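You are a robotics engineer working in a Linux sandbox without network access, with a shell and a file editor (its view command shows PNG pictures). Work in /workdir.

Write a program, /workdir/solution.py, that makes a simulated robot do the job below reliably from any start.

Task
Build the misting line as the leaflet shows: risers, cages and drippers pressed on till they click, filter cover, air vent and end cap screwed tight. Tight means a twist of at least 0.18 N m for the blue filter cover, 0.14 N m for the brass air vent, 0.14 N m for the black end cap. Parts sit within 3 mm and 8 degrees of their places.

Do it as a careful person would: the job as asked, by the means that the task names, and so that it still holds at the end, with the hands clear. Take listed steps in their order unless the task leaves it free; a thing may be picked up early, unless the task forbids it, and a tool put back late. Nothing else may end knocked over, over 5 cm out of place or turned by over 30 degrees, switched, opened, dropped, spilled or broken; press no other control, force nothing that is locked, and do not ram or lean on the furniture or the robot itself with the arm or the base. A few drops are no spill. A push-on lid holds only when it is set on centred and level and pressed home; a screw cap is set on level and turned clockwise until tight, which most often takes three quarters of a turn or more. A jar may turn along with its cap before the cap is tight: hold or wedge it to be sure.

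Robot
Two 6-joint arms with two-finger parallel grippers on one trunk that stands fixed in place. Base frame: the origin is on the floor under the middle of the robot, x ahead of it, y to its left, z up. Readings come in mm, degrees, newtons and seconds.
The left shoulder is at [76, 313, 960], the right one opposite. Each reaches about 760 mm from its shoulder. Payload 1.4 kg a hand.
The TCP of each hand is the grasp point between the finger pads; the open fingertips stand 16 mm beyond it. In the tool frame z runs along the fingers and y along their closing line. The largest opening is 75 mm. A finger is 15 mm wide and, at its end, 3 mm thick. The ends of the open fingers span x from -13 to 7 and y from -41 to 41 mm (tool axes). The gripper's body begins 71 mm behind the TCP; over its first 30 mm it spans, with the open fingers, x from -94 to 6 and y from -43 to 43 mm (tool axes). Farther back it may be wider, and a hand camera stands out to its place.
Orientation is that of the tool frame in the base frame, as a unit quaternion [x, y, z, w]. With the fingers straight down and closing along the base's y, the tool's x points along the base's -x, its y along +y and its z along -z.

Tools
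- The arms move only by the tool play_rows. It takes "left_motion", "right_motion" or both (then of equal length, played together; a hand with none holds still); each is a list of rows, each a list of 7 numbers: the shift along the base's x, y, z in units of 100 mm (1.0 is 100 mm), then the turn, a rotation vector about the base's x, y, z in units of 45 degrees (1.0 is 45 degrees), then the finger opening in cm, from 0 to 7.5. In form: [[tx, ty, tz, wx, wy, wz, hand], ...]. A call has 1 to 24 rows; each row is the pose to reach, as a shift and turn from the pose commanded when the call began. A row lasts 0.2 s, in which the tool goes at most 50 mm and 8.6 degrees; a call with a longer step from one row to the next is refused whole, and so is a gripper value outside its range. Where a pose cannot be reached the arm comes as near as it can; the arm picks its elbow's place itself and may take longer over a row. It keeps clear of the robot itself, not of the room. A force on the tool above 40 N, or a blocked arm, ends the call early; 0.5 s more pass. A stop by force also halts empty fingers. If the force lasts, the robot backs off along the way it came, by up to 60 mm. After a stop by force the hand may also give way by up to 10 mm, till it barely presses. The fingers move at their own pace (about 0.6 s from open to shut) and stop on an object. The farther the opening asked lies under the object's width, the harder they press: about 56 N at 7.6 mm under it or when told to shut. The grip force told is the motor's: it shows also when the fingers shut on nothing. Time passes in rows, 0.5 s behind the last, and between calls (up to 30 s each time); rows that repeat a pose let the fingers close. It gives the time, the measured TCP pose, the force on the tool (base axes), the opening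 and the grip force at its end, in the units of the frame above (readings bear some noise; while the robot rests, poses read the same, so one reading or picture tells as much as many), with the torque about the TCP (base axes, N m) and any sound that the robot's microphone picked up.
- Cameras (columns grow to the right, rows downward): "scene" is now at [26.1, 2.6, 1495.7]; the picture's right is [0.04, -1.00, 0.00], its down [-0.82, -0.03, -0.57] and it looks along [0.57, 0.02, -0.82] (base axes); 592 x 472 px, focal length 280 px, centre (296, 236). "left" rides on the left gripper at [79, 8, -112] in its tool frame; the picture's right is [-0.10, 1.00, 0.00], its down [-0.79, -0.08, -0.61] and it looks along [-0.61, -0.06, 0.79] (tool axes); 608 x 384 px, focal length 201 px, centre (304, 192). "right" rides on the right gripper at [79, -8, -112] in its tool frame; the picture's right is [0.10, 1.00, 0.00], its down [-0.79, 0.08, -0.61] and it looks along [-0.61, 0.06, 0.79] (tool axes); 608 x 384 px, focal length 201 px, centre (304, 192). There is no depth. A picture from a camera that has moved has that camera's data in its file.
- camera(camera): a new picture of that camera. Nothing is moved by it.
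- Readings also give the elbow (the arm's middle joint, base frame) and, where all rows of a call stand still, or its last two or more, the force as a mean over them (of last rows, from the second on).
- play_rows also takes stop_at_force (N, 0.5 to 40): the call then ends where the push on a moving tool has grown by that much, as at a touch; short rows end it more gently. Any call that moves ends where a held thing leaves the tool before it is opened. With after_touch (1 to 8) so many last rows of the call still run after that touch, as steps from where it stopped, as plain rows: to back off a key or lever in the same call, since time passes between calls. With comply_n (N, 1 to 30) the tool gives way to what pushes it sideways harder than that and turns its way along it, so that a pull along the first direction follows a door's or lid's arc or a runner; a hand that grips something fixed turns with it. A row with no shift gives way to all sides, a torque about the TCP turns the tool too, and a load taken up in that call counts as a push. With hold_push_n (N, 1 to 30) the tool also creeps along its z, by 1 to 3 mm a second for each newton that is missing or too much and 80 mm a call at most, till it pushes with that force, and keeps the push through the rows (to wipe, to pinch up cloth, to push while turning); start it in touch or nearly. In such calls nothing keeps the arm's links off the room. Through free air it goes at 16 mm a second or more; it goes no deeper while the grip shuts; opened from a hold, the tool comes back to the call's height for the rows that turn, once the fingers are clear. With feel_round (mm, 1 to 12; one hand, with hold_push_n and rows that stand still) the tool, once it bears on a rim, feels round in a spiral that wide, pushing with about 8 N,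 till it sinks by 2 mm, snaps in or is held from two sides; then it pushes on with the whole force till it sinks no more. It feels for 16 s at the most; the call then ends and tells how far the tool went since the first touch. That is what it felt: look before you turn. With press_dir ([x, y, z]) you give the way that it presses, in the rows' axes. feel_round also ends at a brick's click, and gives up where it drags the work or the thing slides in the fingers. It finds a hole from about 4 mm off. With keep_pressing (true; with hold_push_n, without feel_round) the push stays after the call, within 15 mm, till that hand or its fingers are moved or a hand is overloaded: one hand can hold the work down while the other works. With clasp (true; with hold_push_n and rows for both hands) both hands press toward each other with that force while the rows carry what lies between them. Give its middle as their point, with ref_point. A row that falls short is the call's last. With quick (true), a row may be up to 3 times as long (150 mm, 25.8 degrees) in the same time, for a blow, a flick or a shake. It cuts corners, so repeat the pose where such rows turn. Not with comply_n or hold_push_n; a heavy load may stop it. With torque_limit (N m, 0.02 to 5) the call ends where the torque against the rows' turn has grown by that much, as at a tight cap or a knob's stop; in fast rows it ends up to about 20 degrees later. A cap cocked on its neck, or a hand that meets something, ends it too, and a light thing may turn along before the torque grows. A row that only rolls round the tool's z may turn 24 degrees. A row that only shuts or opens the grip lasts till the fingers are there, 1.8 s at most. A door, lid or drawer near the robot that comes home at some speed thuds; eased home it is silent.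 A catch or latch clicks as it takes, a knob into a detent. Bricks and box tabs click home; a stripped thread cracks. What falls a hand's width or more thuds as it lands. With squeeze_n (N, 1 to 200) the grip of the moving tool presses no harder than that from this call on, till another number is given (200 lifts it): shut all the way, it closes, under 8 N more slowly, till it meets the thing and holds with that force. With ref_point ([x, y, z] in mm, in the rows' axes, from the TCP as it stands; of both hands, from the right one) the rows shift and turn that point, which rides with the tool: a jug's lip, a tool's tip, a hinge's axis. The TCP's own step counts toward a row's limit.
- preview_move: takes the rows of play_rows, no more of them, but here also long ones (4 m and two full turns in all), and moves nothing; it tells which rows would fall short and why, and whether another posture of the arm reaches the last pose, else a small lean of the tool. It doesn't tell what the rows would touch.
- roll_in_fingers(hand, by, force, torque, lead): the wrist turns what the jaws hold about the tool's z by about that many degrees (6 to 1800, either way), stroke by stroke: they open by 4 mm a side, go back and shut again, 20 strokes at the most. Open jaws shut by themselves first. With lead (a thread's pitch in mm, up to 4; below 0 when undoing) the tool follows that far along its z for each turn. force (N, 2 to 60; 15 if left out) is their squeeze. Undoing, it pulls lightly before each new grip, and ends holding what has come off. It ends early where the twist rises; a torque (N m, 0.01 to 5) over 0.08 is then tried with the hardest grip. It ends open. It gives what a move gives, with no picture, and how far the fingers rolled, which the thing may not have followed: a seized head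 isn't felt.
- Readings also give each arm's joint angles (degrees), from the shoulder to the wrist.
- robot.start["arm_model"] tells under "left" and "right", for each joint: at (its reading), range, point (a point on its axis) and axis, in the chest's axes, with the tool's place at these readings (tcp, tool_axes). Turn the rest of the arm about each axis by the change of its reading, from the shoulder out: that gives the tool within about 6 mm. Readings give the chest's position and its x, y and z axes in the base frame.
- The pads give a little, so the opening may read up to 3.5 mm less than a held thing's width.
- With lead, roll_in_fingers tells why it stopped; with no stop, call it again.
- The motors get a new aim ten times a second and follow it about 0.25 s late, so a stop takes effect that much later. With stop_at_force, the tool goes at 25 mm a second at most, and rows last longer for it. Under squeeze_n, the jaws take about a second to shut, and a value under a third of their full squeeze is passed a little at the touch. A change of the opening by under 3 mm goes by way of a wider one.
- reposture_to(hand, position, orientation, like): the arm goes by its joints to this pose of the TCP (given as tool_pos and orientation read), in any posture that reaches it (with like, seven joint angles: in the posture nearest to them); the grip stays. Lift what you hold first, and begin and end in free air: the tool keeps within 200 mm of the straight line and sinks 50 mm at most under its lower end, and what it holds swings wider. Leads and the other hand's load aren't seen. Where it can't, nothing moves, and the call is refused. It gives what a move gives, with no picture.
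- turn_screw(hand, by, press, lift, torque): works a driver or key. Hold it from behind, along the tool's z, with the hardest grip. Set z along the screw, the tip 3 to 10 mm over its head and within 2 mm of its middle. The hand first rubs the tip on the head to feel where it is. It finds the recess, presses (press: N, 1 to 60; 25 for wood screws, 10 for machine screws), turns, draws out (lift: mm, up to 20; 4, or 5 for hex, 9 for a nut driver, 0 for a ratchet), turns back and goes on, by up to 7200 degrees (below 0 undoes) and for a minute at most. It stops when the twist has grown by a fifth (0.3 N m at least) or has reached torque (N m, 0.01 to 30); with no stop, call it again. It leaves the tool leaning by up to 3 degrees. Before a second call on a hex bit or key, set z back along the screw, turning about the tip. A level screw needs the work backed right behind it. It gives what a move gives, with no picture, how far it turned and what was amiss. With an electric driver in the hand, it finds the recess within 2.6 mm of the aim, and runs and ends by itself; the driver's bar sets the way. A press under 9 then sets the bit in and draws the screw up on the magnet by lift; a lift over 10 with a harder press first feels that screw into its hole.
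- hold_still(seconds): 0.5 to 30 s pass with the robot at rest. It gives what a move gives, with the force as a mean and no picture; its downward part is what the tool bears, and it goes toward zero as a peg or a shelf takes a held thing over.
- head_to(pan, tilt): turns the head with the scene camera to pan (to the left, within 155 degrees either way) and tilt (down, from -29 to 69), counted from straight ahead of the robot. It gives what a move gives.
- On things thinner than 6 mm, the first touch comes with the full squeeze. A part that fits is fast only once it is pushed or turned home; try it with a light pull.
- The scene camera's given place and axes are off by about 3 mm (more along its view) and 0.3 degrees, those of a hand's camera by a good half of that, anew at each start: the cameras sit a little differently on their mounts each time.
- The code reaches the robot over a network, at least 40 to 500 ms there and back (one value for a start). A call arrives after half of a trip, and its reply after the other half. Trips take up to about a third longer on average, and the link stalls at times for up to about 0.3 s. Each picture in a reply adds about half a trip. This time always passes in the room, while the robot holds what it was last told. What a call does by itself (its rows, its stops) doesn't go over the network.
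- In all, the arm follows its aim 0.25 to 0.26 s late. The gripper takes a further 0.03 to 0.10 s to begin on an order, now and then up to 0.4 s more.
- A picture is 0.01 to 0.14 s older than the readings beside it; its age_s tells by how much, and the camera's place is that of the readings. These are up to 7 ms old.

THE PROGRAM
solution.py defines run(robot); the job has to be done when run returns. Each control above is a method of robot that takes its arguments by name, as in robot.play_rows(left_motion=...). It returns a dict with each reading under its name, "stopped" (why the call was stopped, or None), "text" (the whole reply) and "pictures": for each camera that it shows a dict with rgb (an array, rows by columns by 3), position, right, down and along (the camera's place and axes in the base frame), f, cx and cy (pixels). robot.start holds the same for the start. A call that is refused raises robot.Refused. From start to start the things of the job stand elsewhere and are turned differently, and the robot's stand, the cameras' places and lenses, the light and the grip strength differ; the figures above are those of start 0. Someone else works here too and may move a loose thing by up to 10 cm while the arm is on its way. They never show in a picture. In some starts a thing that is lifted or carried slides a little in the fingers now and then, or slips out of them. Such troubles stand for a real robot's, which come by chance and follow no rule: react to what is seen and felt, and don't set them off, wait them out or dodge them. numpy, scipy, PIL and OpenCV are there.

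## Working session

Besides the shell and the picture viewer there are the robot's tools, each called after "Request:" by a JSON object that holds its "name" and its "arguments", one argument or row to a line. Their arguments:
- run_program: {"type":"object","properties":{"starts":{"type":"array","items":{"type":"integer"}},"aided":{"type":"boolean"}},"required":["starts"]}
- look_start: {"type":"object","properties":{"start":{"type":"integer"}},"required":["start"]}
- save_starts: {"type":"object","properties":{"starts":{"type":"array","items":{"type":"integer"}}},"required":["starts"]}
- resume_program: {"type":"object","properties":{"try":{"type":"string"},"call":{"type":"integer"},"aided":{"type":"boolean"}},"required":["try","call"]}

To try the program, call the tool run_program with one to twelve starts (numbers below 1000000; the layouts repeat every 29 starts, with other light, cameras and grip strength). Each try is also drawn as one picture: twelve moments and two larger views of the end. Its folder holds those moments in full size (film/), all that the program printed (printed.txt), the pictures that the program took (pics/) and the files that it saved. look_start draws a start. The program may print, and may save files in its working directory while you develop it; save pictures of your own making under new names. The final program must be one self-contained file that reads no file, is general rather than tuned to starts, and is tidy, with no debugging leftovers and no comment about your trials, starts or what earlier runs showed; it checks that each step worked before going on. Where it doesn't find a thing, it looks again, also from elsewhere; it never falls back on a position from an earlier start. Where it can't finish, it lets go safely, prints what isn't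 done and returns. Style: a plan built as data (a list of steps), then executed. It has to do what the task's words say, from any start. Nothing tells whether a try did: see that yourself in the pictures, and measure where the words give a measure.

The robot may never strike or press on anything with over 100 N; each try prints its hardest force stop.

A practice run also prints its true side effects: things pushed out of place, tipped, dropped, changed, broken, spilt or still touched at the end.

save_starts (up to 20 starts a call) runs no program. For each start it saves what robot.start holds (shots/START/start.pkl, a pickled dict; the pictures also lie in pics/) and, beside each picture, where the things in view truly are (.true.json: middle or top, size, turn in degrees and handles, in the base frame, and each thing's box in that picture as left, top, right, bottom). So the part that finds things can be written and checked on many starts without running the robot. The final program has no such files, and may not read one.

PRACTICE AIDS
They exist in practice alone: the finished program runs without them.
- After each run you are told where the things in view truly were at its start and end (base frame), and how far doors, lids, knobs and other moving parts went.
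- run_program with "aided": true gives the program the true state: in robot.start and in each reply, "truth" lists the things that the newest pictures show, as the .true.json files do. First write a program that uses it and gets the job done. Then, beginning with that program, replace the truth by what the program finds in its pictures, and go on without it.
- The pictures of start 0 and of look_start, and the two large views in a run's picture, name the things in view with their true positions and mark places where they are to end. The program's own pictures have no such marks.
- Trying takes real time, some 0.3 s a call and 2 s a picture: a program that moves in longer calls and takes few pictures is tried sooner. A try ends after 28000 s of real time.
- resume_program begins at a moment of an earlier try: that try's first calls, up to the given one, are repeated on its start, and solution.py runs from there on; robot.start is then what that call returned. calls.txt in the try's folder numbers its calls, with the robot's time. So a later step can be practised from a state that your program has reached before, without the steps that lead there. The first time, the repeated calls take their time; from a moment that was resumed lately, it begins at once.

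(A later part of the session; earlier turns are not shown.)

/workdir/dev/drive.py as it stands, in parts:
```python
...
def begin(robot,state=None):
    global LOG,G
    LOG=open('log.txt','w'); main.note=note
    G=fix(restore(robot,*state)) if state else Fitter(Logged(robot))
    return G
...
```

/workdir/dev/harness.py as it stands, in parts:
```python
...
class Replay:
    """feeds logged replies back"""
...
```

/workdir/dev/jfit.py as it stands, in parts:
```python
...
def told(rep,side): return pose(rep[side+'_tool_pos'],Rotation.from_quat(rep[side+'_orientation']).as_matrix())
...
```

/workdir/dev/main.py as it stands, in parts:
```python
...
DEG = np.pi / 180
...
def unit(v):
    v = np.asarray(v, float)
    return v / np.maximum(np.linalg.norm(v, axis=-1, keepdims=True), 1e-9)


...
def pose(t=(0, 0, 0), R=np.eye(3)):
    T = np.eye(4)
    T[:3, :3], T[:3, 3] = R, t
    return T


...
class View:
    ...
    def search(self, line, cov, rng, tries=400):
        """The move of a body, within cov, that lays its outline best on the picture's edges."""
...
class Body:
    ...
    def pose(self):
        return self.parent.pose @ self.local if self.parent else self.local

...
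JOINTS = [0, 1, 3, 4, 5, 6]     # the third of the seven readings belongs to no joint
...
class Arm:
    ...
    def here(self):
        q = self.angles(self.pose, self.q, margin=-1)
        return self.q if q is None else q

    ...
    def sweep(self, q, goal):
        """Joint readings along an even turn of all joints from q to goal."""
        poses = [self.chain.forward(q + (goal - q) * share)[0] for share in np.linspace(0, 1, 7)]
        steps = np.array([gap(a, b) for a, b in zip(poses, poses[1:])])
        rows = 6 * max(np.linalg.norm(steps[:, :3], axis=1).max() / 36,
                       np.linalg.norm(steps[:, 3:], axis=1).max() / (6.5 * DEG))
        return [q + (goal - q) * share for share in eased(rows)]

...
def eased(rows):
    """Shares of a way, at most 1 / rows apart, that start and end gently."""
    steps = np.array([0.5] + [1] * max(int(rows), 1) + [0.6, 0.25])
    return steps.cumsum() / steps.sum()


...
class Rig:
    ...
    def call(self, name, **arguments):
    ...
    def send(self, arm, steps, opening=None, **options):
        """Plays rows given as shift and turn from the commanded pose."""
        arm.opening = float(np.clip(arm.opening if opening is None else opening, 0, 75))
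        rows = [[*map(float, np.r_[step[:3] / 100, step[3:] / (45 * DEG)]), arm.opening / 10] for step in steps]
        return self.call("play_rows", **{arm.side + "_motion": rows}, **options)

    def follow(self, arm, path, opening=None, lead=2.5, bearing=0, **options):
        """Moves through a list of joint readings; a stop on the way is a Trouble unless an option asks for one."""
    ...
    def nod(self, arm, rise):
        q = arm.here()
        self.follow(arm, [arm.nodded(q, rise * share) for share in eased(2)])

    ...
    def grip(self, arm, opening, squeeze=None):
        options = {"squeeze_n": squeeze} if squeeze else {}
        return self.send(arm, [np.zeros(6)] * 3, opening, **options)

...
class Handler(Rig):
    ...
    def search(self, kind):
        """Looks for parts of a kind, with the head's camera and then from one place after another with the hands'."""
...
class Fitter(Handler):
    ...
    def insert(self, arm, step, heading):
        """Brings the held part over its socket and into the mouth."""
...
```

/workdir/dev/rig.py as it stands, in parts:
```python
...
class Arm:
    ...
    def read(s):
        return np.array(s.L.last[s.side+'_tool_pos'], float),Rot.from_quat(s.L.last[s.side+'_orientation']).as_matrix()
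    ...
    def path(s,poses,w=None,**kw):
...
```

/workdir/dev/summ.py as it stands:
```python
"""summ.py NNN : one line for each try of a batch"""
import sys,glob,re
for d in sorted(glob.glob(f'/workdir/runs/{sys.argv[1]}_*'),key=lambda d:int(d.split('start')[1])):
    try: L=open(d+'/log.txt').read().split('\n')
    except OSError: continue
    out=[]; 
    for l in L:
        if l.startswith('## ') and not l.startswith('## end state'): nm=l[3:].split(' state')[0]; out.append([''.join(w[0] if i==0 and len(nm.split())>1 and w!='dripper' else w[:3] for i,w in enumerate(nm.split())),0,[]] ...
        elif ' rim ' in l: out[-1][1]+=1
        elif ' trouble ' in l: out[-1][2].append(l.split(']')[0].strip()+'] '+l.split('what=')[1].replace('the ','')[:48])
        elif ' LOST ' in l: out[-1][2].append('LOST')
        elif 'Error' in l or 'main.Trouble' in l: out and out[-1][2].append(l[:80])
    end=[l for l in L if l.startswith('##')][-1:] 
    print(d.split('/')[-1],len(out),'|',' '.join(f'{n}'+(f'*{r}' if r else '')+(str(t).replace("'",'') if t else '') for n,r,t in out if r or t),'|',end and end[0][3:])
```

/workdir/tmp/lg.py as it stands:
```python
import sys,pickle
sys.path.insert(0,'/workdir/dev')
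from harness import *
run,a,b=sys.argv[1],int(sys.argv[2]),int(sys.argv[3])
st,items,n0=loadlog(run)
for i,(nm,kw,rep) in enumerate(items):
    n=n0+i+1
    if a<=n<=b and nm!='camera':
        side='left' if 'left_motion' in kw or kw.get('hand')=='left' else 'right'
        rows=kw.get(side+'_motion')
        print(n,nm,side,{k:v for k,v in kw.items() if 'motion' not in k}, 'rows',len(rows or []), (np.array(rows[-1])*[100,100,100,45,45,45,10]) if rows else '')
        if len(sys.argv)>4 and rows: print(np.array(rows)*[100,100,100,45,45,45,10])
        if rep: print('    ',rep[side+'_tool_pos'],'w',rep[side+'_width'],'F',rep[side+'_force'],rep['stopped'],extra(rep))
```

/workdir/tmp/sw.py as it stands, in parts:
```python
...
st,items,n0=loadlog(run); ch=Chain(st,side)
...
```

```bash
cd /workdir/dev; python3 summ.py 027; grep -n "blue cage" -A40 ../runs/027_start15/log.txt | cut -c1-220 | head -60
```

```text
027_start4 19 | sea*5 cov*1["[126] cover isnt where it was"] yris*1 yspi*7 gcag*3 ycag*1 bcag*1 | end state 1221 t=2313.2 real=2105 cpu=97
027_start12 19 | cov*1 dri2*1 yspi*2 | end state 922 t=1846.8 real=1708 cpu=79
027_start13 19 | sea*1 cov*2 yris*2 gcag*2 ycag*1 bcag*1 | end state 1112 t=1994.2 real=1903 cpu=88
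027_start14 19 | sea*3 cov*1 dri1*1 bris*3 gcag*1 ycag*2 bcag*6 | end state 1100 t=2144.0 real=1949 cpu=84
027_start15 19 | sea*8 cov*1 ven*1 yspi*14["[1077] spinner doesnt go in"] ycag*1 bcag[[1250] grip on cage is wrong heard=snap, "[1256] cage isnt where it was heard=snap", [1260] no way to bring a cage to its place heard=snap, [1260] no way to bring a cage to its place heard=snap, [1260] no way to bring a cage to its place heard=snap, [1260] no way to bring a cage to its place heard=snap, [1260] no way to bring a cage to its place heard=snap] | end state 1260 t=2300.9 real=2183 cpu=120
027_start16 19 | sea*6 bris[[744] grip on blue riser is wrong heard=snap] gspi*2 gcag*2 ycag*1 bcag*3 | end state 1130 t=2233.1 real=2141 cpu=97
027_start17 19 | sea*6 dri2*1 yris[[713] grip on yellow riser is wrong heard=snap] bris[[763] grip on blue riser is wrong heard=snap] ycag*2 bcag*1 | end state 1157 t=2276.9 real=2001 cpu=91
027_start18 19 | bris*1 gcag*6 ycag*1 bcag*1 | end state 1098 t=2081.2 real=2007 cpu=92
027_start20 19 | sea*2 cov*1 ynoz*2 gcag*3 ycag*1 bcag*1 | end state 1088 t=2437.9 real=2131 cpu=87
027_start21 19 | dri2*1 bris*1 gcag*1 | end state 943 t=1667.3 real=1636 cpu=79
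027_start23 19 | sea*2 cov*1 bris*1[[712] grip on blue riser is wrong heard=snap] gcag*5 ycag*1 bcag*4 | end state 1150 t=2314.3 real=2124 cpu=92
027_start24 19 | sea*3 gspi["[833] spinner isnt where it was", "[836] spinner isnt where it was"] bspi*6["[904] spinner isnt where it was"] gcag*4 ycag*1 bcag*1 | end state 1170 t=2272.0 real=2063 cpu=104
335:## blue cage state 1237 t=2261.2 real=2137 cpu=93
336-  [1237] way arm=right cost=1.47 angles=[61.0 45.9 69.0] spot=[430.0 0 740.0]
337-  [1239] hover part=cage:0.66 moved=[-0.02 -0.06 -0.01]
338-  [1243] around part=cage:0.55 off=[1.6 2.9 0.62]
339-  [1249] grip width=8.80
340:  [1250] trouble step=blue cage what=the grip on the cage is wrong heard=snap
341-  [1253] way arm=right cost=1.50 angles=[61.0 45.9 69.0] spot=[430.0 0 740.0]
342-  [1256] hover part=cage:0.21
343:  [1256] trouble step=blue cage what=the cage isn't where it was heard=snap
344:  [1260] trouble step=blue cage what=no way to bring a cage to its place heard=snap
345:  [1260] trouble step=blue cage what=no way to bring a cage to its place heard=snap
346:  [1260] trouble step=blue cage what=no way to bring a cage to its place heard=snap
347:  [1260] trouble step=blue cage what=no way to bring a cage to its place heard=snap
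348:  [1260] trouble step=blue cage what=no way to bring a cage to its place heard=snap
349-## end state 1260 t=2300.9 real=2183 cpu=120
```

```bash
cd /workdir/dev; grep -n "blue cage" -A40 ../runs/027_start4/log.txt | cut -c1-220 | head -40; cat ov.py | head -30; grep -h -B3 "grip on the .* riser" ../runs/027_*/log.txt | cut -c1-200
```

```text
313:## blue cage state 1140 t=2184.5 real=2021 cpu=90
314-  [1140] way arm=right cost=0.83 angles=[58.0 44.9 69.0] spot=[430.0 0 740.0]
315-  [1142] hover part=cage:0.61 moved=[-0.02 0.01 -0.01]
316-  [1151] around part=cage:0.58 off=[0.44 2.0 -2.0]
317-  [1157] grip width=28.40
318-  [1159] held part=cage:0.67 width=28.40 shift=[-3.2 1.9 1.3 -0.42 0.55 0.15]
319-  [1162] held part=cage:0.58 width=28.40 shift=[0.08 -0.15 -0.12 0.08 -0.04 -0.09]
320-  [1170] way arm=right cost=0.21 angles=[55.0 38.9 25.9]
321-  [1173] hover part=cage:0.56 moved=[0.09 -0.05 0.02]
322-  [1179] around part=cage:0.62 off=[-2.7 0.6 -1.7]
323-  [1185] grip width=27.80
324-  [1187] held part=cage:0.58 width=27.80 shift=[0.29 0.01 -0.4 -0.03 0.5 0.05]
325-  [1190] held part=cage:0.78 width=27.80 shift=[-0.09 0.14 0.11 -0.11 -0.02 0.16]
326-  [1198] held part=cage:0.55 width=27.80 shift=[-0.07 0.03 0.02 0 -0.05 0]
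327-  [1204] rim aim=[0.13 0.62 3.0] nod=[2.3 1.4 -0.5] at=[2.3 1.5 -0.98] want=[0 0] force=[0.4 -0.3 2.9] elbow=76.60
328-  [1211] in aim=[0.29 0.35 1.9] nod=[-0.81 1.3 -2.4] at=[-0.85 0.86 -7.3] want=[-1.0 -0.73] force=[1.3 1.0 0.8] elbow=77.70
329-  [1213] push n=2 at=[0.56 -0.93 -2.1] force=[1.0 1.1 1.1] heard=snap part=cage:0.55
330-  [1217] left part=cage:0.56 at=[-0.09 0.24 -0.14] lean=[0.22 -0.05]
331-## end state 1221 t=2313.2 real=2105 cpu=97
"""ov.py RUN half n n n : overlays of looks (call numbers), centred on the fingertips"""
import sys; sys.path.insert(0,'/workdir/dev')
from drive import *
from tfind import draw
from PIL import Image
def seen(run,n,R=None):
    g=fix(pickle.load(open(f'/workdir/runs/{run}/state/{n-1}.pkl','rb'))); g.robot=R or Replay(run); g.robot.n=n-1
    cam=g.robot.items[n-1-g.robot.n0][1]['camera']; arm={'left':g.arms[0],'right':g.arms[1]}.get(cam)
    return g,arm,g.look(arm)
def looks(run):
    R=Replay(run); return [R.n0+i+1 for i,it in enumerate(R.items) if it[0]=='camera']
if __name__=='__main__':
    batch,half=sys.argv[1],int(sys.argv[2]); ims=[]; run=None; size=260
    for a in sys.argv[3:]:
        st,_,n=a.rpartition(':'); n=int(n)
        if st: run=f'{batch}_start{st}'; R=Replay(run)
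        g,arm,v=seen(run,n,R)
        c=v.project(carry(arm.pose,PINCH)[None])[0][0] if arm else np.array([296,236.]); h=half
        c=np.clip(c,h,v.corner-h) if h<190 else np.array([304,192]); sc=size/2/h
        crop=[c[0]-h,max(c[1]-h,0),c[0]+h,c[1]+h]
        raw=cv2.resize(np.clip(v.rgb,0,255).astype(np.uint8),None,fx=sc,fy=sc,interpolation=cv2.INTER_CUBIC)[int(crop[1]*sc):int(crop[3]*sc),int(crop[0]*sc):int(crop[2]*sc)]
        if arm: raw=raw[::-1,::-1]
        pair=[cv2.resize(np.ascontiguousarray(i),(size,size)) for i in(raw,draw(g.world,v,sc,crop))]
        cv2.putText(pair[0],a,(3,14),0,.5,(255,255,0)); ims.append(np.hstack(pair))
        print(a,' '.join(f'{b.kind}{"*"*b.held}:{b.score:.2f}' for b in g.world.bodies if b.score is not None and (not arm or np.linalg.norm(b.pose[:3,3]-arm.pose[:3,3])<h+45)))
    while len(ims)%3: ims.append(0*ims[0])
    Image.fromarray(np.vstack([np.hstack(ims[i:i+3]) for i in range(0,len(ims),3)])).save('/workdir/tmp/a.png')
  [732] hover part=blue riser:0.87 moved=[-0.06 0.01 -0]
  [737] around part=blue riser:0.78 off=[1.1 -0.24 -1.4]
  [743] grip width=27.70
  [744] trouble step=blue riser what=the grip on the blue riser is wrong heard=snap
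--
  [698] hover part=yellow riser:0.73 moved=[0.06 0.05 0]
  [706] around part=yellow riser:0.66 off=[-0.22 -0.11 -2.2]
  [712] grip width=27.60
  [713] trouble step=yellow riser what=the grip on the yellow riser is wrong heard=snap
--
  [752] hover part=blue riser:0.87 moved=[0 0.2 0]
  [758] around part=blue riser:0.86 off=[1.4 -1.1 -1.1]
  [762] grip width=27.60
  [763] trouble step=blue riser what=the grip on the blue riser is wrong heard=snap
--
  [699] hover part=blue riser:0.89 moved=[-0.08 0.11 0]
  [705] around part=blue riser:0.78 off=[0.29 -1.1 0.53]
  [711] grip width=27.80
  [712] trouble step=blue riser what=the grip on the blue riser is wrong heard=snap
```

```bash
cd /workdir/dev; python3 ov.py 027 70 15:1239 1243 1253 4:1142 1151 1159; python3 ../tmp/lg.py 027_start15 1238 1252 | cut -c1-250
```

```text
15:1239 cage:0.66
1243 cage:0.55
1253 cage:0.24
4:1142 cage:0.61
1151 cage:0.58
1159 cage*:0.67
1238 play_rows right {} rows 16 [ 160.59 -210.78 -129.31  -23.3   -12.43    0.2    42.4 ]
     [775.6, -174.1, 830.4] w 41.9 F [-4.4, -0.8, 0.5] None 
1240 play_rows right {} rows 4 [ 0.49  1.07 -5.55 -0.15  0.07 -0.11 42.4 ]
     [776.7, -172.9, 823.3] w 41.9 F [-2.1, -0.4, 0.2] None 
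1241 play_rows right {} rows 5 [  0.21   1.01 -25.77  -0.15  -0.01  -0.24  42.4 ]
     [776.1, -171.7, 795.0] w 41.9 F [-0.6, -0.5, -0.5] None 
1242 play_rows right {} rows 4 [-0.11 -0.68 -1.3  -0.07 -0.02 -0.12 42.4 ]
     [775.2, -172.3, 791.6] w 41.9 F [-1.8, -0.3, 0.4] None 
1244 play_rows right {} rows 4 [ 0.95  1.91  0.35  0.01 -0.23  0.08 42.4 ]
     [776.2, -171.4, 794.9] w 41.9 F [-1.7, -0.5, 0.4] None 
1245 play_rows right {} rows 4 [ 0.29  0.67 -1.6  -0.11 -0.08  0.04 42.4 ]
     [777.9, -169.9, 793.1] w 41.9 F [-1.4, -0.4, 1.0] None 
1246 play_rows right {} rows 4 [-1.05 -0.36 -0.89  0.02  0.06 -0.03 42.4 ]
     [775.3, -170.7, 785.6] w 41.9 F [0.1, 0.9, 0.1] None 
1247 play_rows right {} rows 4 [ 0.45  0.13  2.69  0.06 -0.12 -0.04 42.4 ]
     [775.3, -170.3, 788.5] w 41.9 F [1.6, 0.4, -0.2] None 
1248 play_rows right {} rows 4 [ 0.48 -0.13  1.3   0.06 -0.12 -0.04 42.4 ]
     [776.6, -170.0, 794.3] w 41.9 F [-1.8, 0.5, 0.5] None 
1249 play_rows right {'squeeze_n': 200} rows 3 [0. 0. 0. 0. 0. 0. 0.]
     [778.9, -170.7, 799.1] w 8.8 F [0.6, 0.1, 0.7] None 
1250 play_rows right {} rows 3 [ 0.   0.   0.   0.   0.   0.  42.4]
     [778.4, -170.9, 799.1] w 42.8 F [-1.5, -1.2, 0.7] None 
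1251 reposture_to right {'hand': 'right', 'position': [778.4, -170.9, 799.1], 'orientation': [-0.3409417039525101, 0.7808664832460716, -0.07598700733252424, 0.5179114447137837], 'like': [11.3, 84.2, 0.0, 30.100000000000005, 2.6, 86.4, -33.7]} rows 0 
     [778.7, -171.4, 799.6] w 42.8 F [0.9, 0.4, -0.8] None 
1252 play_rows right {} rows 5 [ 0.66  0.13 46.19  0.08 -0.4   0.   42.4 ]
     [779.0, -170.8, 839.5] w 42.8 F [5.7, 1.6, -0.8] None 
```

View /workdir/tmp/a.png

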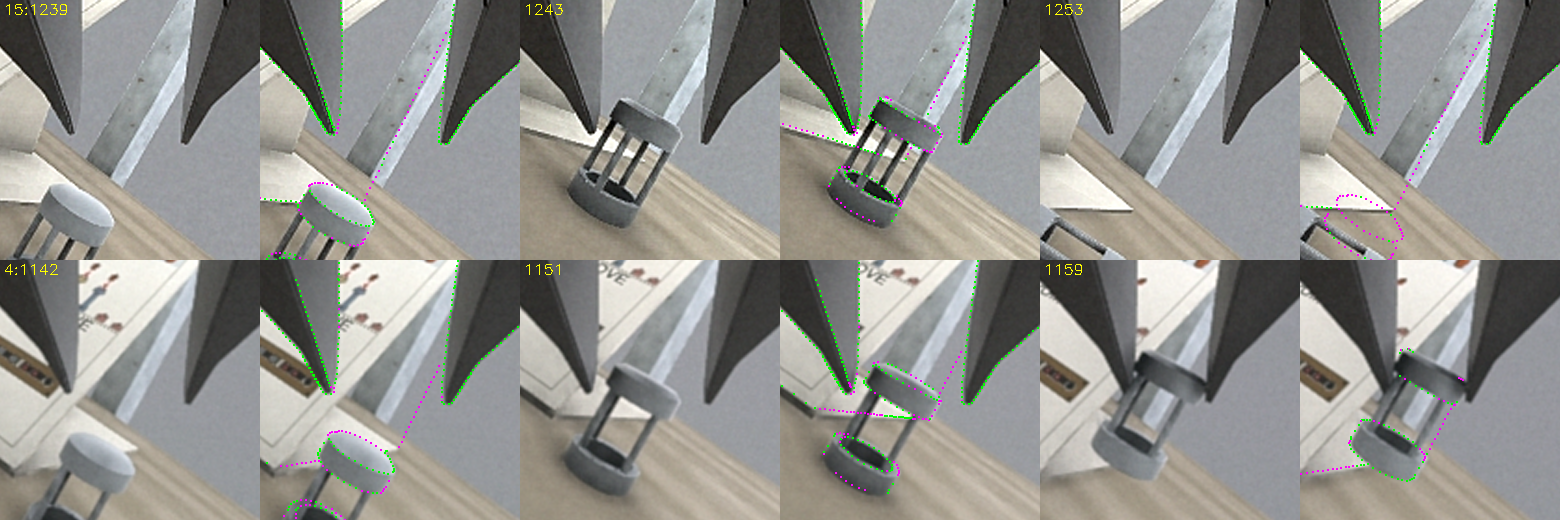

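```bash
cd /workdir/dev; cat ../tmp/sw.py; cat > ../tmp/jq.py <<'E'
import sys; sys.path.insert(0,'/workdir/dev')
from harness import *
from main import *
run,side,a,b=sys.argv[1],sys.argv[2],int(sys.argv[3]),int(sys.argv[4])
R=Replay(run)
for n in range(a,b+1):
    name,kw,rep=R.items[n-1-R.n0][:3]
    if name=='camera':
        p=rep['pictures'][kw['camera']]; print(n,'camera',np.round(p['position'],1),rep.get('t')); continue
    rows=kw.get(side+'_motion')
    print(n,name,len(rows) if rows else '',np.round(np.array(rows[-1])*[100,100,100,45,45,45,10],2) if rows else '','t',rep['t'],rep[side+'_tool_pos'],np.array(rep[side+'_joint angles'])[JOINTS],rep[side+'_force'])
E
python3 ../tmp/jq.py 027_start15 right 1238 1252; python3 ../tmp/jq.py 027_start4 right 1141 1158
```

```text
import sys; sys.path.insert(0,'/workdir/dev')
from harness import *
from main import *
run,side,a,b=sys.argv[1],sys.argv[2],int(sys.argv[3]),int(sys.argv[4])
st,items,n0=loadlog(run); ch=Chain(st,side)
R=Arm(World(),st,side); mount=R.mount
for i,(nm,kw,rep) in enumerate(items):
    n=n0+i+1
    if a<=n<=b:
        if nm=='camera':
            p=rep['pictures'][kw['camera']]; T=picture_pose(p)@inverse(mount); print(n,'   cam',T[:3,3].round(1),{k:p[k] for k in p if 'age' in k},[k for k in rep if k not in('pictures','text')][:5])
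        else:
            rows=kw.get(side+'_motion'); print(n,nm[:4],len(rows or []),'t',rep['t'],rep[side+'_tool_pos'],np.array(rep[side+'_joint angles'])[JOINTS],'w',rep[side+'_width'],'F',rep[side+'_force'],rep['stopped'] or '',extra(rep))
1238 play_rows 16 [ 160.59 -210.78 -129.31  -23.3   -12.43    0.2    42.4 ] t 2267.7 [775.6, -174.1, 830.4] [ 10.8  78.5  34.2   4.3  85.3 -33.4] [-4.4, -0.8, 0.5]
1239 camera [ 664.7 -255.1  824.1] None
1240 play_rows 4 [ 0.49  1.07 -5.55 -0.15  0.07 -0.11 42.4 ] t 2269.6 [776.7, -172.9, 823.3] [ 10.9  80.2  32.4   4.4  85.5 -33.6] [-2.1, -0.4, 0.2]
1241 play_rows 5 [  0.21   1.01 -25.77  -0.15  -0.01  -0.24  42.4 ] t 2271.2 [776.1, -171.7, 795.0] [ 11.1  84.   30.8   2.8  85.5 -33.6] [-0.6, -0.5, -0.5]
1242 play_rows 4 [-0.11 -0.68 -1.3  -0.07 -0.02 -0.12 42.4 ] t 2272.7 [775.2, -172.3, 791.6] [ 11.1  84.   31.4   2.3  85.9 -33.4] [-1.8, -0.3, 0.4]
1243 camera [ 664.2 -253.2  787.4] None
1244 play_rows 4 [ 0.95  1.91  0.35  0.01 -0.23  0.08 42.4 ] t 2274.5 [776.2, -171.4, 794.9] [ 11.1  84.   30.8   2.6  85.9 -33.4] [-1.7, -0.5, 0.4]
1245 play_rows 4 [ 0.29  0.67 -1.6  -0.11 -0.08  0.04 42.4 ] t 2276.0 [777.9, -169.9, 793.1] [ 11.3  85.4  28.7   3.2  86.1 -33.7] [-1.4, -0.4, 1.0]
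1246 play_rows 4 [-1.05 -0.36 -0.89  0.02  0.06 -0.03 42.4 ] t 2277.4 [775.3, -170.7, 785.6] [ 11.3  85.4  30.    2.5  86.1 -33.7] [0.1, 0.9, 0.1]
1247 play_rows 4 [ 0.45  0.13  2.69  0.06 -0.12 -0.04 42.4 ] t 2278.8 [775.3, -170.3, 788.5] [ 11.3  84.9  30.4   2.6  86.1 -33.7] [1.6, 0.4, -0.2]
1248 play_rows 4 [ 0.48 -0.13  1.3   0.06 -0.12 -0.04 42.4 ] t 2280.2 [776.6, -170.0, 794.3] [ 11.3  84.7  29.6   3.1  86.1 -33.7] [-1.8, 0.5, 0.5]
1249 play_rows 3 [0. 0. 0. 0. 0. 0. 0.] t 2281.7 [778.9, -170.7, 799.1] [ 11.3  83.9  31.3   0.9  86.4 -33.8] [0.6, 0.1, 0.7]
1250 play_rows 3 [ 0.   0.   0.   0.   0.   0.  42.4] t 2283.1 [778.4, -170.9, 799.1] [ 11.3  84.2  30.1   2.6  86.4 -33.7] [-1.5, -1.2, 0.7]
1251 reposture_to   t 2283.9 [778.7, -171.4, 799.6] [ 11.3  84.2  30.    2.6  86.5 -33.8] [0.9, 0.4, -0.8]
1252 play_rows 5 [ 0.66  0.13 46.19  0.08 -0.4   0.   42.4 ] t 2285.8 [779.0, -170.8, 839.5] [ 11.3  80.9  27.2   9.1  86.5 -33.8] [5.7, 1.6, -0.8]
1141 play_rows 16 [ 158.17 -224.51 -130.55  -25.04   -9.04   -1.34   42.4 ] t 2191.6 [771.0, -183.2, 832.0] [ 10.   78.1  32.6   8.6  85.6 -29.3] [5.5, 0.2, -1.0]
1142 camera [ 654.7 -259.   825.7] None
1143 play_rows 4 [ 2.65 -0.31 -1.83 -0.16 -0.41 -0.19 42.4 ] t 2193.5 [775.1, -183.3, 833.9] [ 10.   79.5  29.9   9.1  85.7 -29.5] [-5.3, -2.1, 0.6]
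1144 play_rows 4 [-1.08 -0.41 -4.13 -0.16  0.07 -0.22 42.4 ] t 2195.0 [770.3, -183.4, 816.8] [ 10.2  79.8  32.4   7.6  86.2 -29.4] [3.9, 0.5, -1.0]
1145 play_rows 4 [ 1.71 -0.19  4.07 -0.07 -0.32 -0.04 42.4 ] t 2196.5 [776.8, -184.4, 837.2] [ 10.   79.6  29.6   8.8  86.1 -29.5] [-1.4, -0.3, 0.2]
1146 play_rows 4 [-2.73  0.47 -6.15 -0.18  0.45 -0.04 42.4 ] t 2198.0 [770.3, -184.3, 816.0] [ 10.1  79.6  33.1   6.9  86.1 -29.5] [3.0, 0.4, 0.6]
1147 play_rows 4 [ 1.55  0.46  4.35 -0.09 -0.19 -0.06 42.4 ] t 2199.4 [775.8, -183.7, 835.4] [ 10.1  79.   31.    8.   86.2 -29.7] [-1.0, 0.0, 0.4]
1148 play_rows 5 [ -2.38   0.4  -29.45  -0.06   0.81  -0.2   42.4 ] t 2201.1 [772.3, -185.0, 804.1] [ 10.1  81.7  31.8   5.9  86.5 -29.6] [1.0, 0.2, -0.2]
1149 play_rows 4 [ 0.4   1.04 -2.65  0.06 -0.09  0.04 42.4 ] t 2202.6 [772.0, -184.3, 799.4] [ 10.2  82.3  31.4   5.6  86.6 -29.6] [-2.4, -0.4, 0.6]
1150 play_rows 4 [ 0.63  0.68 -0.29  0.12 -0.13  0.09 42.4 ] t 2204.1 [773.3, -183.6, 799.8] [ 10.2  83.   30.1   6.2  86.6 -29.6] [-1.4, -1.4, 0.4]
1151 camera [ 657.7 -258.5  796. ] None
1152 play_rows 4 [ 0.25  1.3  -0.99  0.12 -0.2   0.02 42.4 ] t 2206.1 [771.2, -182.8, 791.0] [ 10.3  83.3  31.1   5.2  86.5 -29.4] [2.0, -0.4, 1.0]
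1153 play_rows 4 [ 1.52  0.63  3.    0.   -0.31  0.03 42.4 ] t 2207.5 [772.2, -182.4, 793.6] [ 10.3  83.1  31.5   4.7  86.6 -29.5] [0.0, -1.0, 0.1]
1154 play_rows 4 [ 0.75  0.35  1.68  0.03 -0.12 -0.01 42.4 ] t 2209.0 [775.2, -181.3, 800.1] [ 10.3  83.5  29.6   5.6  86.6 -29.5] [1.3, -0.4, -0.9]
1155 play_rows 4 [-1.37 -0.41 -1.63 -0.05  0.13 -0.03 42.4 ] t 2210.5 [772.6, -182.1, 793.2] [ 10.3  83.6  30.4   5.4  86.6 -29.5] [1.7, -0.7, -0.1]
1156 play_rows 4 [ 0.31  0.13  1.8  -0.   -0.14 -0.03 42.4 ] t 2212.0 [772.1, -182.3, 794.6] [ 10.3  82.8  31.6   4.8  86.6 -29.5] [4.1, 0.7, -0.6]
1157 play_rows 3 [0. 0. 0. 0. 0. 0. 0.] t 2213.4 [772.0, -182.4, 794.1] [ 10.3  82.8  31.9   4.5  86.6 -29.5] [2.2, 0.2, -0.6]
1158 play_rows 5 [ 0.57  0.1  29.14  0.06 -0.34  0.    0.  ] t 2215.1 [776.4, -182.1, 833.8] [ 10.3  80.   29.4   8.7  86.7 -29.5] [-4.2, -2.0, 0.8]
```

```bash
cd /workdir/dev; grep -A12 "## cover" ../runs/027_start4/log.txt | cut -c1-200 | head -12; grep -A45 "## green spinner" ../runs/027_start24/log.txt | cut -c1-200; grep -A48 "## yellow spinner" ../runs/027_start15/log.txt | grep -v held| cut -c1-200
```

```text
## cover state 124 t=200.7 real=215 cpu=17
  [124] way arm=left cost=1.06 angles=[45.0 7.3 -7.3]
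  [126] hover part=cover:0.00 moved=[-45.2 36.6 0.47]
  [126] trouble step=cover what=the cover isn't where it was
  [126] way arm=left cost=1.06 angles=[45.0 11.4 -7.3]
  [129] hover part=cover:0.93 moved=[-0.87 0.27 -0.03]
  [135] around part=cover:0.86 off=[-0.06 -0.77 -1.6]
  [138] grip width=48.80
  [140] held part=cover:0.80 width=48.80 shift=[0.7 0.09 0.33 -0.04 0.37 0.04]
  [143] held part=cover:0.81 width=48.80 shift=[-0.12 -0.03 0.19 0.01 -0.11 -0.01]
  [150] held part=cover:0.90 width=48.80 shift=[-0.03 -0 0.05 -0.01 0.08 0.01]
  [154] rim aim=[1.2 0.18 5.2] nod=[2.1 0.21 0.06] at=[2.5 -0.45 -0.35] want=[0 0] force=[0.3 0.3 3.9] elbow=83.70
## green spinner state 830 t=1701.3 real=1628 cpu=67
  [830] way arm=left cost=0.10 angles=[45.0 -37.7 -19.4]
  [833] hover part=spinner:0.01 moved=[-0 0.01 -0]
  [833] trouble step=green spinner what=the spinner isn't where it was
  [833] way arm=left cost=0.10 angles=[45.0 -37.7 -19.4]
  [836] hover part=spinner:0.01 moved=[44.1 52.1 -0.34]
  [836] trouble step=green spinner what=the spinner isn't where it was
  [836] way arm=left cost=0.10 angles=[45.0 -28.5 -19.4]
  [839] hover part=spinner:0.80 moved=[-0.02 -0 -0.01]
  [847] around part=spinner:0.65 off=[-1.3 -0.59 -0.17]
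  [849] grip width=13.60
  [851] held part=spinner:0.73 width=13.60 shift=[-0.07 0.02 0.12 -0.12 0.1 0.12]
  [854] held part=spinner:0.66 width=13.60 shift=[0.08 -0.05 0.01 -0.08 0.65 0.08]
  [860] held part=spinner:0.29 width=13.60 shift=[0 -0 0 0 0 -0]
  [865] in aim=[0.45 -0.24 3.0] nod=[-0.41 0.98 -5.2] at=[-0.41 0.98 -5.2] want=[0 0] force=[-0.9 0.2 -0.1] elbow=71.50
  [868] push n=2 at=[0.34 1.3 -0.49] force=[0.5 0.1 4.0] part=spinner:0.50
  [872] left part=spinner:0.77 at=[0.16 -0 -0] lean=[-0.54 -0.59]
## yellow spinner state 872 t=1776.4 real=1686 cpu=77
  [872] way arm=left cost=0.56 angles=[45.0 -15.0 -24.6]
  [874] hover part=spinner:0.89 moved=[0.01 -0 -0]
  [879] around part=spinner:0.00 off=[-0.18 0.28 -1.5]
  [882] grip width=14.30
  [884] held part=spinner:0.70 width=14.30 shift=[-0.38 -0.04 -0.26 -0.16 0.29 0.16]
  [887] held part=spinner:0.69 width=14.30 shift=[-0.07 0.01 0.08 -0.07 -0.11 0.08]
  [893] held part=spinner:0.52 width=14.30 shift=[-0.12 -0.03 0.08 0.12 -0.04 -0.13]
  [895] in aim=[0.7 0.06 6.5] nod=[-0.81 -0.21 -4.0] at=[-0.81 -0.21 -4.0] want=[0 0] force=[-0.3 0.6 0.5] elbow=60.30
  [898] push n=2 at=[-0.86 0.15 0.15] force=[-1.1 1.0 1.8] part=spinner:0.57
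  [902] left part=spinner:0.78 at=[-0.32 0.19 0.24] lean=[0.81 0.85]
## blue spinner state 902 t=1823.9 real=1724 cpu=83
  [902] way arm=left cost=0.87 angles=[50.0 -2.0 -29.4]
  [904] hover part=spinner:0.06
  [904] trouble step=blue spinner what=the spinner isn't where it was
  [927] way arm=left cost=0.48 angles=[50.0 -33.0 -29.4]
  [930] hover part=spinner:0.79 moved=[1.6 -2.3 0.01]
  [938] around part=spinner:0.59 off=[0.04 0.21 -0.48]
  [939] grip width=14.00
  [941] held part=spinner:0.57 width=14.00 shift=[0.65 -0.25 -0.35 -0.34 7.8 0.38]
  [944] held part=spinner:0.67 width=14.00 shift=[-0.46 -0 1.2 -0.12 -0.78 0.2]
  [948] held part=spinner:0.73 width=14.00 shift=[-0.03 0.02 -0.04 -0.15 -0.42 0.25]
  [954] rim aim=[-0.33 -0.29 5.8] nod=[0.19 -0.69 -1.5] at=[0.42 -0.79 -2.3] want=[0 0] force=[-0.5 -0.4 2.7] elbow=70.20
  [962] rim aim=[-0.65 -0.35 4.2] nod=[-0.91 -0.39 -1.3] at=[-0.18 0.07 -2.1] want=[-0.33 0.56] force=[0.3 0.5 2.2] elbow=71.00
  [965] held part=spinner:0.78 width=14.00 shift=[-0.08 0.03 0.07 -0.06 -0.22 0.1]
  [971] rim aim=[0.79 -0.12 7.5] nod=[-0.4 0.63 -0.99] at=[0.1 0.13 -2.6] want=[0.34 0.52] force=[-1.0 0.7 1.1] elbow=69.90
  [976] rim aim=[0.35 0.13 3.3] nod=[0.77 0.65 0.78] at=[1.4 0.5 -2.8] want=[0.37 0.12] force=[-3.5 1.2 1.9] elbow=70.40
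  [979] held part=spinner:0.76 width=14.00 shift=[-0.09 0.01 0.12 0 -0 -0]
  [983] rim aim=[0.53 -0.07 3.6] nod=[1.2 -0.44 1.4] at=[-0.27 -0.35 -2.4] want=[-0.11 -0.06] force=[0 0.8 1.8] elbow=70.50
## yellow spinner state 940 t=1823.7 real=1787 cpu=75
  [940] way arm=left cost=0.36 angles=[50.0 -33.7 -24.7]
  [942] hover part=spinner:0.80 moved=[0.01 -0 0]
  [948] around part=spinner:0.62 off=[-0.42 -1.1 -1.3]
  [950] grip width=13.90
  [970] rim aim=[0.75 -0.3 3.7] nod=[1.3 0.22 0.04] at=[2.6 0.11 -0.53] want=[0 0] force=[-1.8 -0.6 1.6] elbow=62.40
  [976] rim aim=[0.83 -0.13 5.6] nod=[0.96 0.81 -0.32] at=[0.88 0.23 -0.3] want=[-0.85 -0.1] force=[1.2 0.6 2.1] elbow=62.20
  [984] rim aim=[0.08 -0.45 4.5] nod=[-0.35 -0.47 2.8] at=[0.25 -0.72 -0.5] want=[-0.68 -0.68] force=[0.9 0 3.1] elbow=62.30
  [989] rim aim=[0.34 0.01 2.3] nod=[-0.14 -0.85 0.13] at=[0.51 -2.4 0.03] want=[-0.42 -0.47] force=[1.7 -0.7 1.7] elbow=61.60
  [998] rim aim=[0.93 -1.0 9.7] nod=[1.1 -0.71 -0.15] at=[1.6 -0.85 -0.75] want=[-0.28 -0.13] force=[0.1 -0.2 2.2] elbow=61.80
  [1005] rim aim=[0.66 -0.11 4.4] nod=[1.9 -0.05 -0.44] at=[2.2 -1.0 -0.39] want=[-1.1 0.39] force=[0 0.2 2.2] elbow=62.80
  [1012] rim aim=[0.5 0.23 4.0] nod=[0.23 -0.08 0.26] at=[1.7 -0.47 -0.4] want=[-1.6 0.38] force=[-0.2 -0.5 2.5] elbow=63.20
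  [1020] rim aim=[-0.53 0.5 4.9] nod=[0.17 0.19 3.2] at=[0.98 0.67 -0.33] want=[-0.92 -0.06] force=[0.2 -0.2 2.8] elbow=62.00
  [1025] rim aim=[0.54 -0.3 2.0] nod=[1.3 0.23 -0.02] at=[3.0 -1.1 -0.81] want=[-0.79 -0.23] force=[0.4 -0.1 2.6] elbow=62.00
  [1033] rim aim=[-0.35 -0.18 4.7] nod=[0.96 -0.8 -0.37] at=[2.0 -0.44 -0.43] want=[-1.1 -0.23] force=[0.2 0.2 1.4] elbow=61.70
  [1042] rim aim=[0.58 0.74 5.3] nod=[1.2 -1.2 0.56] at=[1.3 -1.5 -0.67] want=[-2.5 1.1] force=[0.4 0.9 2.9] elbow=63.20
  [1048] rim aim=[0.33 0.12 3.4] nod=[0.5 0.53 0.07] at=[0.61 -0.31 -0.75] want=[-2.3 1.6] force=[-0.3 0.3 2.6] elbow=63.70
  [1057] rim aim=[0.91 -1.0 7.7] nod=[1.6 -0.63 -0.05] at=[2.8 -0.92 -0.51] want=[-2.0 1.3] force=[1.4 -0.8 3.6] elbow=63.10
  [1065] rim aim=[-0.44 -0.17 6.8] nod=[-0.3 0.5 1.7] at=[0.23 0.77 -0.49] want=[-2.4 1.4] force=[-0.7 0.7 2.0] elbow=62.90
  [1068] put back part=spinner:0.83
  [1070] unseen part=spinner:0.20
  [1077] trouble step=yellow spinner what=the spinner doesn't go in
  [1080] way arm=left cost=0.36 angles=[50.0 -40.1 -24.8]
  [1083] hover part=spinner:0.82 moved=[-0 -0.02 0]
  [1089] around part=spinner:0.66 off=[0.91 0.34 -0.51]
  [1091] grip width=13.90
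  [1107] in aim=[0.42 -0.36 4.9] nod=[-1.3 -0.8 -2.0] at=[-0.85 -0.68 -8.8] want=[0 0] force=[0.5 0.1 1.6] elbow=63.00
  [1110] push n=2 at=[0.72 0.15 -0.06] force=[-2.4 0.8 1.4] part=spinner:0.69
  [1114] left part=spinner:0.67 at=[0.47 -0.1 0.63] lean=[2.2 0.11]
## blue spinner state 1114 t=2070.4 real=2004 cpu=85
  [1114] way arm=right cost=0.31 angles=[50.0 38.3 26.1]
  [1117] hover part=spinner:0.79 moved=[0.01 0.01 0]
  [1123] around part=spinner:0.63 off=[1.5 0.15 -0.5]
  [1129] grip width=13.90
```

```bash
cd /workdir/dev; for s in 4 15 16 17 14 24; do echo == $s; sed -n '/## seal/,/## screen/p' ../runs/027_start$s/log.txt | grep -E " rim | in | way |push|left" | cut -c1-170; done
```

```text
== 4
  [17] way arm=left cost=0.00 angles=[35.0 -3.2 -7.2]
  [45] rim aim=[0.43 -0.13 1.5] nod=[-0.3 -0.42 -0.39] at=[-0.58 0.02 -1.1] want=[0 0] force=[-1.1 0.9 2.0] elbow=72.30
  [53] rim aim=[2.3 -1.1 8.0] nod=[0.77 0.08 0.02] at=[0.68 0.47 -0.37] want=[0.79 0.14] force=[0.1 -0.5 3.8] elbow=71.70
  [62] rim aim=[0.63 0.87 4.2] nod=[-0.42 0.47 -0.89] at=[-0.53 0.9 -1.3] want=[0.28 0.03] force=[0.6 -0.6 2.5] elbow=72.60
  [70] rim aim=[1.9 -0.62 6.2] nod=[-0.23 1.3 -0.63] at=[-0.53 0.62 -1.3] want=[0.62 -0.33] force=[-0.6 -0.1 1.0] elbow=71.90
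  [77] rim aim=[1.3 0.04 5.5] nod=[-0.73 0.32 -0.35] at=[-0.75 1.2 -1.6] want=[0.7 -0.77] force=[-2.0 0.8 2.6] elbow=71.80
  [84] in aim=[1.1 0.31 3.7] nod=[-0.47 0.51 -1.1] at=[-1.0 1.0 -6.9] want=[1.1 -0.82] force=[-0.1 -0.8 0.3] elbow=72.20
  [87] push n=2 at=[0.1 0.48 3.2] force=[0.7 0.7 3.9] part=seal:0.33
  [91] left part=seal:0.79 at=[0.1 -0.38 0.05] lean=[0.15 0.83]
== 15
  [17] way arm=left cost=0.18 angles=[50.0 -0.84 -7.2]
  [41] rim aim=[1.3 0.9 3.4] nod=[1.7 1.1 0.11] at=[1.6 1.4 0.05] want=[0 0] force=[-0.1 0.8 4.0] elbow=90.90
  [47] rim aim=[1.8 0.23 5.2] nod=[0.24 1.1 0.48] at=[0.12 1.1 -0.02] want=[-0.83 -0.59] force=[-0.8 1.3 4.6] elbow=91.70
  [56] rim aim=[0.96 0.96 4.3] nod=[0.49 -1.2 0.24] at=[0.07 -1.1 0.09] want=[-0.22 -0.97] force=[-2.6 1.5 2.5] elbow=90.80
  [64] rim aim=[0.45 -0.25 4.3] nod=[0.45 -0.91 0.46] at=[0.28 -1.4 0.03] want=[-0.15 -0.48] force=[-1.1 -0.1 3.7] elbow=90.70
  [73] rim aim=[1.0 -0.64 4.6] nod=[0.65 -0.27 0.18] at=[0.44 -0.55 -0.08] want=[-0.12 0.06] force=[-1.1 -0.3 4.1] elbow=91.20
  [81] rim aim=[-0.22 0.14 2.4] nod=[0.65 0.33 0.31] at=[0.63 -0.23 0.1] want=[-1.1 -0.07] force=[-1.7 0.4 3.3] elbow=91.30
  [88] rim aim=[1.3 -0.15 4.5] nod=[0.69 -0.37 0.35] at=[0.32 -1.5 -0.33] want=[0.24 0.26] force=[-2.9 0.3 3.7] elbow=90.50
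  [95] rim aim=[1.3 -0.27 3.5] nod=[1.3 0.03 0.26] at=[1.2 -1.2 0.2] want=[0.03 0.62] force=[-2.4 -0.4 5.3] elbow=91.10
  [104] in aim=[-0.02 -0.1 2.3] nod=[0.25 0.19 0.04] at=[0.17 -0.18 -3.9] want=[-1.9 0.05] force=[1.7 -0.2 0.5] elbow=91.60
  [107] push n=2 at=[0.04 -1.3 3.2] force=[-3.0 0.6 5.1] part=seal:0.57
  [111] left part=seal:0.58 at=[0.2 -0.25 0.08] lean=[-0.07 0.25]
== 16
  [17] way arm=left cost=0.24 angles=[35.0 -60.4 -6.6]
  [46] rim aim=[1.6 -0.59 2.6] nod=[-0.26 -0.03 -0.72] at=[-0.35 -0.61 -1.2] want=[0 0] force=[-1.1 -0.3 4.4] elbow=74.50
  [52] rim aim=[1.0 -0.34 4.4] nod=[0.86 -0.84 -0.1] at=[0.85 -1.1 -0.26] want=[0.74 0.1] force=[-0.9 -0.8 3.2] elbow=74.20
  [61] rim aim=[0.72 -0.51 3.8] nod=[0.26 -0.3 0.86] at=[-0.82 -0.02 -1.7] want=[0.41 0.37] force=[-3.6 0.3 2.7] elbow=74.50
  [69] rim aim=[0.12 -0 3.0] nod=[-0.5 0.85 -0.24] at=[-0.34 1.4 -0.9] want=[-1.1 0.53] force=[-0.7 0 2.2] elbow=74.90
  [78] rim aim=[1.6 -0.45 5.2] nod=[0.87 -0.2 -0.35] at=[0.78 0.03 -0.45] want=[-0.98 0.2] force=[0.8 -0.3 2.0] elbow=74.40
  [85] rim aim=[1.0 0.24 4.3] nod=[-0.89 0.31 -0.38] at=[-1.1 0.04 -1.1] want=[-1.4 0.23] force=[-0.6 -0.1 3.1] elbow=75.00
  [94] in aim=[2.1 -0.07 4.9] nod=[1.1 0.35 -1.5] at=[0.61 -0.41 -8.7] want=[-0.91 0.17] force=[0.3 0.9 0.2] elbow=75.10
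  [97] push n=2 at=[-0.04 0.24 4.3] force=[-0.8 0.4 4.9] part=seal:0.28
  [101] left part=seal:0.71 at=[-0.32 -0.51 -0.18] lean=[0.16 1.1]
== 17
  [17] way arm=left cost=0.00 angles=[35.0 -1.1 -6.5]
  [43] rim aim=[1.5 -1.1 2.0] nod=[1.5 -0.83 -0.08] at=[1.3 0.13 0.09] want=[0 0] force=[-0.4 -0.3 4.5] elbow=66.70
  [51] rim aim=[0.52 -0.01 4.5] nod=[0.01 -0.2 0.19] at=[-0.26 0.55 -0.23] want=[-0.71 0.27] force=[-1.5 -0.4 1.5] elbow=67.80
  [60] rim aim=[0.76 -0.15 4.8] nod=[-1.6 -0.36 -0.73] at=[-1.9 0.56 -0.73] want=[-0.25 0.17] force=[1.0 -0.7 2.8] elbow=67.40
  [68] rim aim=[1.8 0.14 6.7] nod=[-0 1.9 -0.27] at=[-0.07 1.9 -0.92] want=[0.28 0.15] force=[-1.2 0.1 4.6] elbow=66.70
  [75] rim aim=[0.76 0.01 4.2] nod=[-0.22 0.68 -0.38] at=[-0.27 1.2 -0.74] want=[0.27 -0.35] force=[-0.8 -0.1 4.1] elbow=67.10
  [83] rim aim=[2.6 -0.09 8.4] nod=[0.16 1.1 -0.57] at=[-0.1 1.1 -0.62] want=[0.31 -0.87] force=[-0.2 0.4 5.7] elbow=66.50
  [91] in aim=[1.4 -0.57 5.8] nod=[-0.1 0.18 -2.0] at=[-0.59 0.39 -7.4] want=[0.06 -1.2] force=[0.9 -0.4 0.7] elbow=67.80
  [94] push n=2 at=[0.28 0.12 3.2] force=[-0.9 0.1 4.6] part=seal:0.35
  [98] left part=seal:0.75 at=[0.13 -0.71 0.22] lean=[0.12 -0.07]
== 14
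  [17] way arm=left cost=0.00 angles=[35.0 -3.6 -7.3]
  [42] rim aim=[0.69 -0.38 1.4] nod=[1.0 -0.88 -0.03] at=[0.8 -1.1 -0.47] want=[0 0] force=[0.5 0.2 3.2] elbow=75.60
  [50] rim aim=[0.13 -1.0 3.3] nod=[0.2 -0.79 1.5] at=[-0.61 -0.78 -0.81] want=[-0.69 0.47] force=[-2.2 0.1 2.5] elbow=76.60
  [57] rim aim=[1.1 0.26 3.7] nod=[-0.04 -0.73 -1.0] at=[-0.23 -1.3 -1.6] want=[-0.11 0.78] force=[-2.3 0 2.1] elbow=76.00
  [65] in aim=[2.0 0.12 4.7] nod=[0 0.88 -2.1] at=[-0.15 0.45 -4.7] want=[0.39 0.86] force=[-0.1 0.1 -0.5] elbow=76.10
  [68] push n=2 at=[-0.65 0.41 1.3] force=[-0.2 -0.2 2.4] part=seal:0.41
  [72] left part=seal:0.72 at=[-0.9 -0.41 0.16] lean=[-0.09 0.32]
== 24
  [17] way arm=left cost=0.00 angles=[35.0 -6.4 -6.9]
  [47] rim aim=[0.1 0.66 0.38] nod=[0.47 0.04 -0.32] at=[0.18 -0.56 -1.1] want=[0 0] force=[-1.7 0.4 1.2] elbow=76.00
  [55] rim aim=[-0.21 -0.28 3.2] nod=[-1.2 0.6 0.31] at=[-1.5 -0.56 -0.44] want=[-0.79 0.27] force=[-0.8 -0.7 2.7] elbow=76.90
  [64] rim aim=[0.04 -0.41 3.3] nod=[-1.1 0.48 -0.85] at=[-1.3 0.75 -1.5] want=[-0.3 -0.04] force=[-0.8 0 2.4] elbow=76.40
  [70] in aim=[1.7 -0.01 6.4] nod=[0.41 0.03 -2.1] at=[0.07 -0.29 -6.5] want=[0.11 -0.17] force=[-1.7 0.5 0] elbow=75.50
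  [73] push n=2 at=[0.56 0.41 2.5] force=[-1.5 0.5 4.7] part=seal:0.30
  [77] left part=seal:0.74 at=[0.09 -1.1 0.09] lean=[0.03 0.63]
```

```bash
cd /workdir/dev; for d in ../runs/027_start*; do python3 - $d <<'E'
import sys,re
L=open(sys.argv[1]+'/log.txt').read().split('\n'); out=[]
for nm in('cover','end cap','vent'):
    i=[k for k,l in enumerate(L) if l.startswith('## '+nm+' state')][0]; j=[k for k,l in enumerate(L) if k>i and l.startswith('## ')][0]
    T=[float(re.search(r'torque=\[\S+ \S+ (\S+)\]',l).group(1)) for l in L[i:j] if ' tighten ' in l]
    tu=[l for l in L[i:j] if ' turn ' in l][-1]
    out.append(f"{nm} {float(re.search('turned=(\S+)',tu).group(1)):.0f} {T[-4:]} z={re.search(r'at=\[\S+ \S+ (\S+)\]',[l for l in L[i:j] if ' left ' in l][-1]).group(1)}")
print(sys.argv[1][-7:],' | '.join(out))
E
done 2>&1 | grep -v Warn | grep -v out.append; grep -ho "heard=.*" ../runs/027_*/log.txt | sed 's/ part.*//' | sort | uniq -c
```

```text
start12 cover 1092 [0.25, 0.39, 0.41, 0.54] z=0.27 | end cap 1080 [0.52] z=-0.23 | vent 1116 [0.18, 0.49] z=-0.05
start13 cover 1093 [0.2, 0.29, 0.41, 0.53] z=-0.01 | end cap 1085 [0.46] z=0.07 | vent 1090 [0.37, 0.29, 0.39, 0.49] z=0.04
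start14 cover 1095 [0.05, 0.1, 0.45, 0.92] z=-0.81 | end cap 1081 [0.48] z=0.03 | vent 1086 [0.0, 0.19, 0.37, 0.52] z=0.04
start15 cover 1094 [0.21, 0.29, 0.35, 0.5] z=-0.06 | end cap 1075 [0.07, 0.04, 0.37, 0.75] z=0.19 | vent 1086 [0.34, 0.51] z=0.66
start16 cover 1097 [-0.01, 0.03, 0.35, 0.83] z=-0.01 | end cap 1083 [0.16, 0.54] z=-0.09 | vent 1137 [0.18, 0.07, 0.43, 0.56] z=0.45
start17 cover 1095 [0.04, 0.24, 0.37, 0.51] z=-0.99 | end cap 1085 [-0.01, 0.01, 0.07, 0.53] z=-0.09 | vent 1081 [0.05, 0.22, 0.31, 0.47] z=0.61
start18 cover 1092 [0.21, 0.27, 0.44, 0.59] z=-0.01 | end cap 1086 [0.17, 0.81] z=0.11 | vent 1095 [0.24, 0.29, 0.38, 0.59] z=0.58
start20 cover 1094 [-0.01, 0.02, 0.39, 0.78] z=-0.08 | end cap 1083 [0.7] z=0.1 | vent 1080 [0.0, 0.01, 0.28, 0.51] z=0.69
start21 cover 1093 [0.25, 0.33, 0.46, 0.66] z=-0.08 | end cap 1062 [0.24, 0.25, 0.4, 0.51] z=0.05 | vent 1097 [0.38, 0.61] z=0.29
start23 cover 1094 [0.27, 0.38, 0.45, 0.61] z=0.02 | end cap 1091 [0.19, 0.69] z=-0.07 | vent 1137 [0.25, 0.19, 0.42, 0.53] z=0.59
start24 cover 1095 [0.04, 0.01, 0.22, 0.55] z=-0.41 | end cap 1085 [0.25, 0.13, 0.43, 0.81] z=0.21 | vent 1078 [0.18, 0.26, 0.15, 0.5] z=0.08
_start4 cover 1096 [0.22, 0.37, 0.45, 0.62] z=0.04 | end cap 1076 [0.12, 0.02, 0.5] z=-0.11 | vent 1096 [0.13, 0.21, 0.42, 0.63] z=0.55
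    106 heard=snap
```

```bash
cd /workdir; cp solution.py tmp/solution_drive.py; cat > solution.py <<'E'
import sys; sys.path.insert(0,'/workdir/dev')
from drive import *
def run(robot):
    g=begin(robot); arm=g.arms[1]
    def show(tag): print(tag,g.robot.last['t'],arm.told[:3,3].round(1),(arm.q/DEG).round(1)[1:4],arm.force)
    def watch(n):
        for _ in range(n): g.call('hold_still',seconds=0.5); show('   ')
    for elbow,sh,wr in ((31,78,8),(40,73,4)):
        goal=np.radians([-20,sh-8,elbow,wr+8,86,-29])
        g.follow(arm,arm.sweep(arm.here(),goal)); show('arrive'); watch(5)
        out=unit(arm.pose[:3,2]*[1,1,0])
        for rows,d in ((1,2.5),(1,-2.5),(8,2.5),(8,-2.5)):
            g.send(arm,[np.r_[out*d*s,0,0,0] for s in eased(rows)]); show(f'step {rows} {d}'); watch(4)
        for d in (-4,4):
            g.nod(arm,d); show(f'nod {d}'); watch(2)
        g.grip(arm,0); show('shut'); watch(2); g.grip(arm,42); show('open'); watch(2)
E
```

```text
(no output)
```

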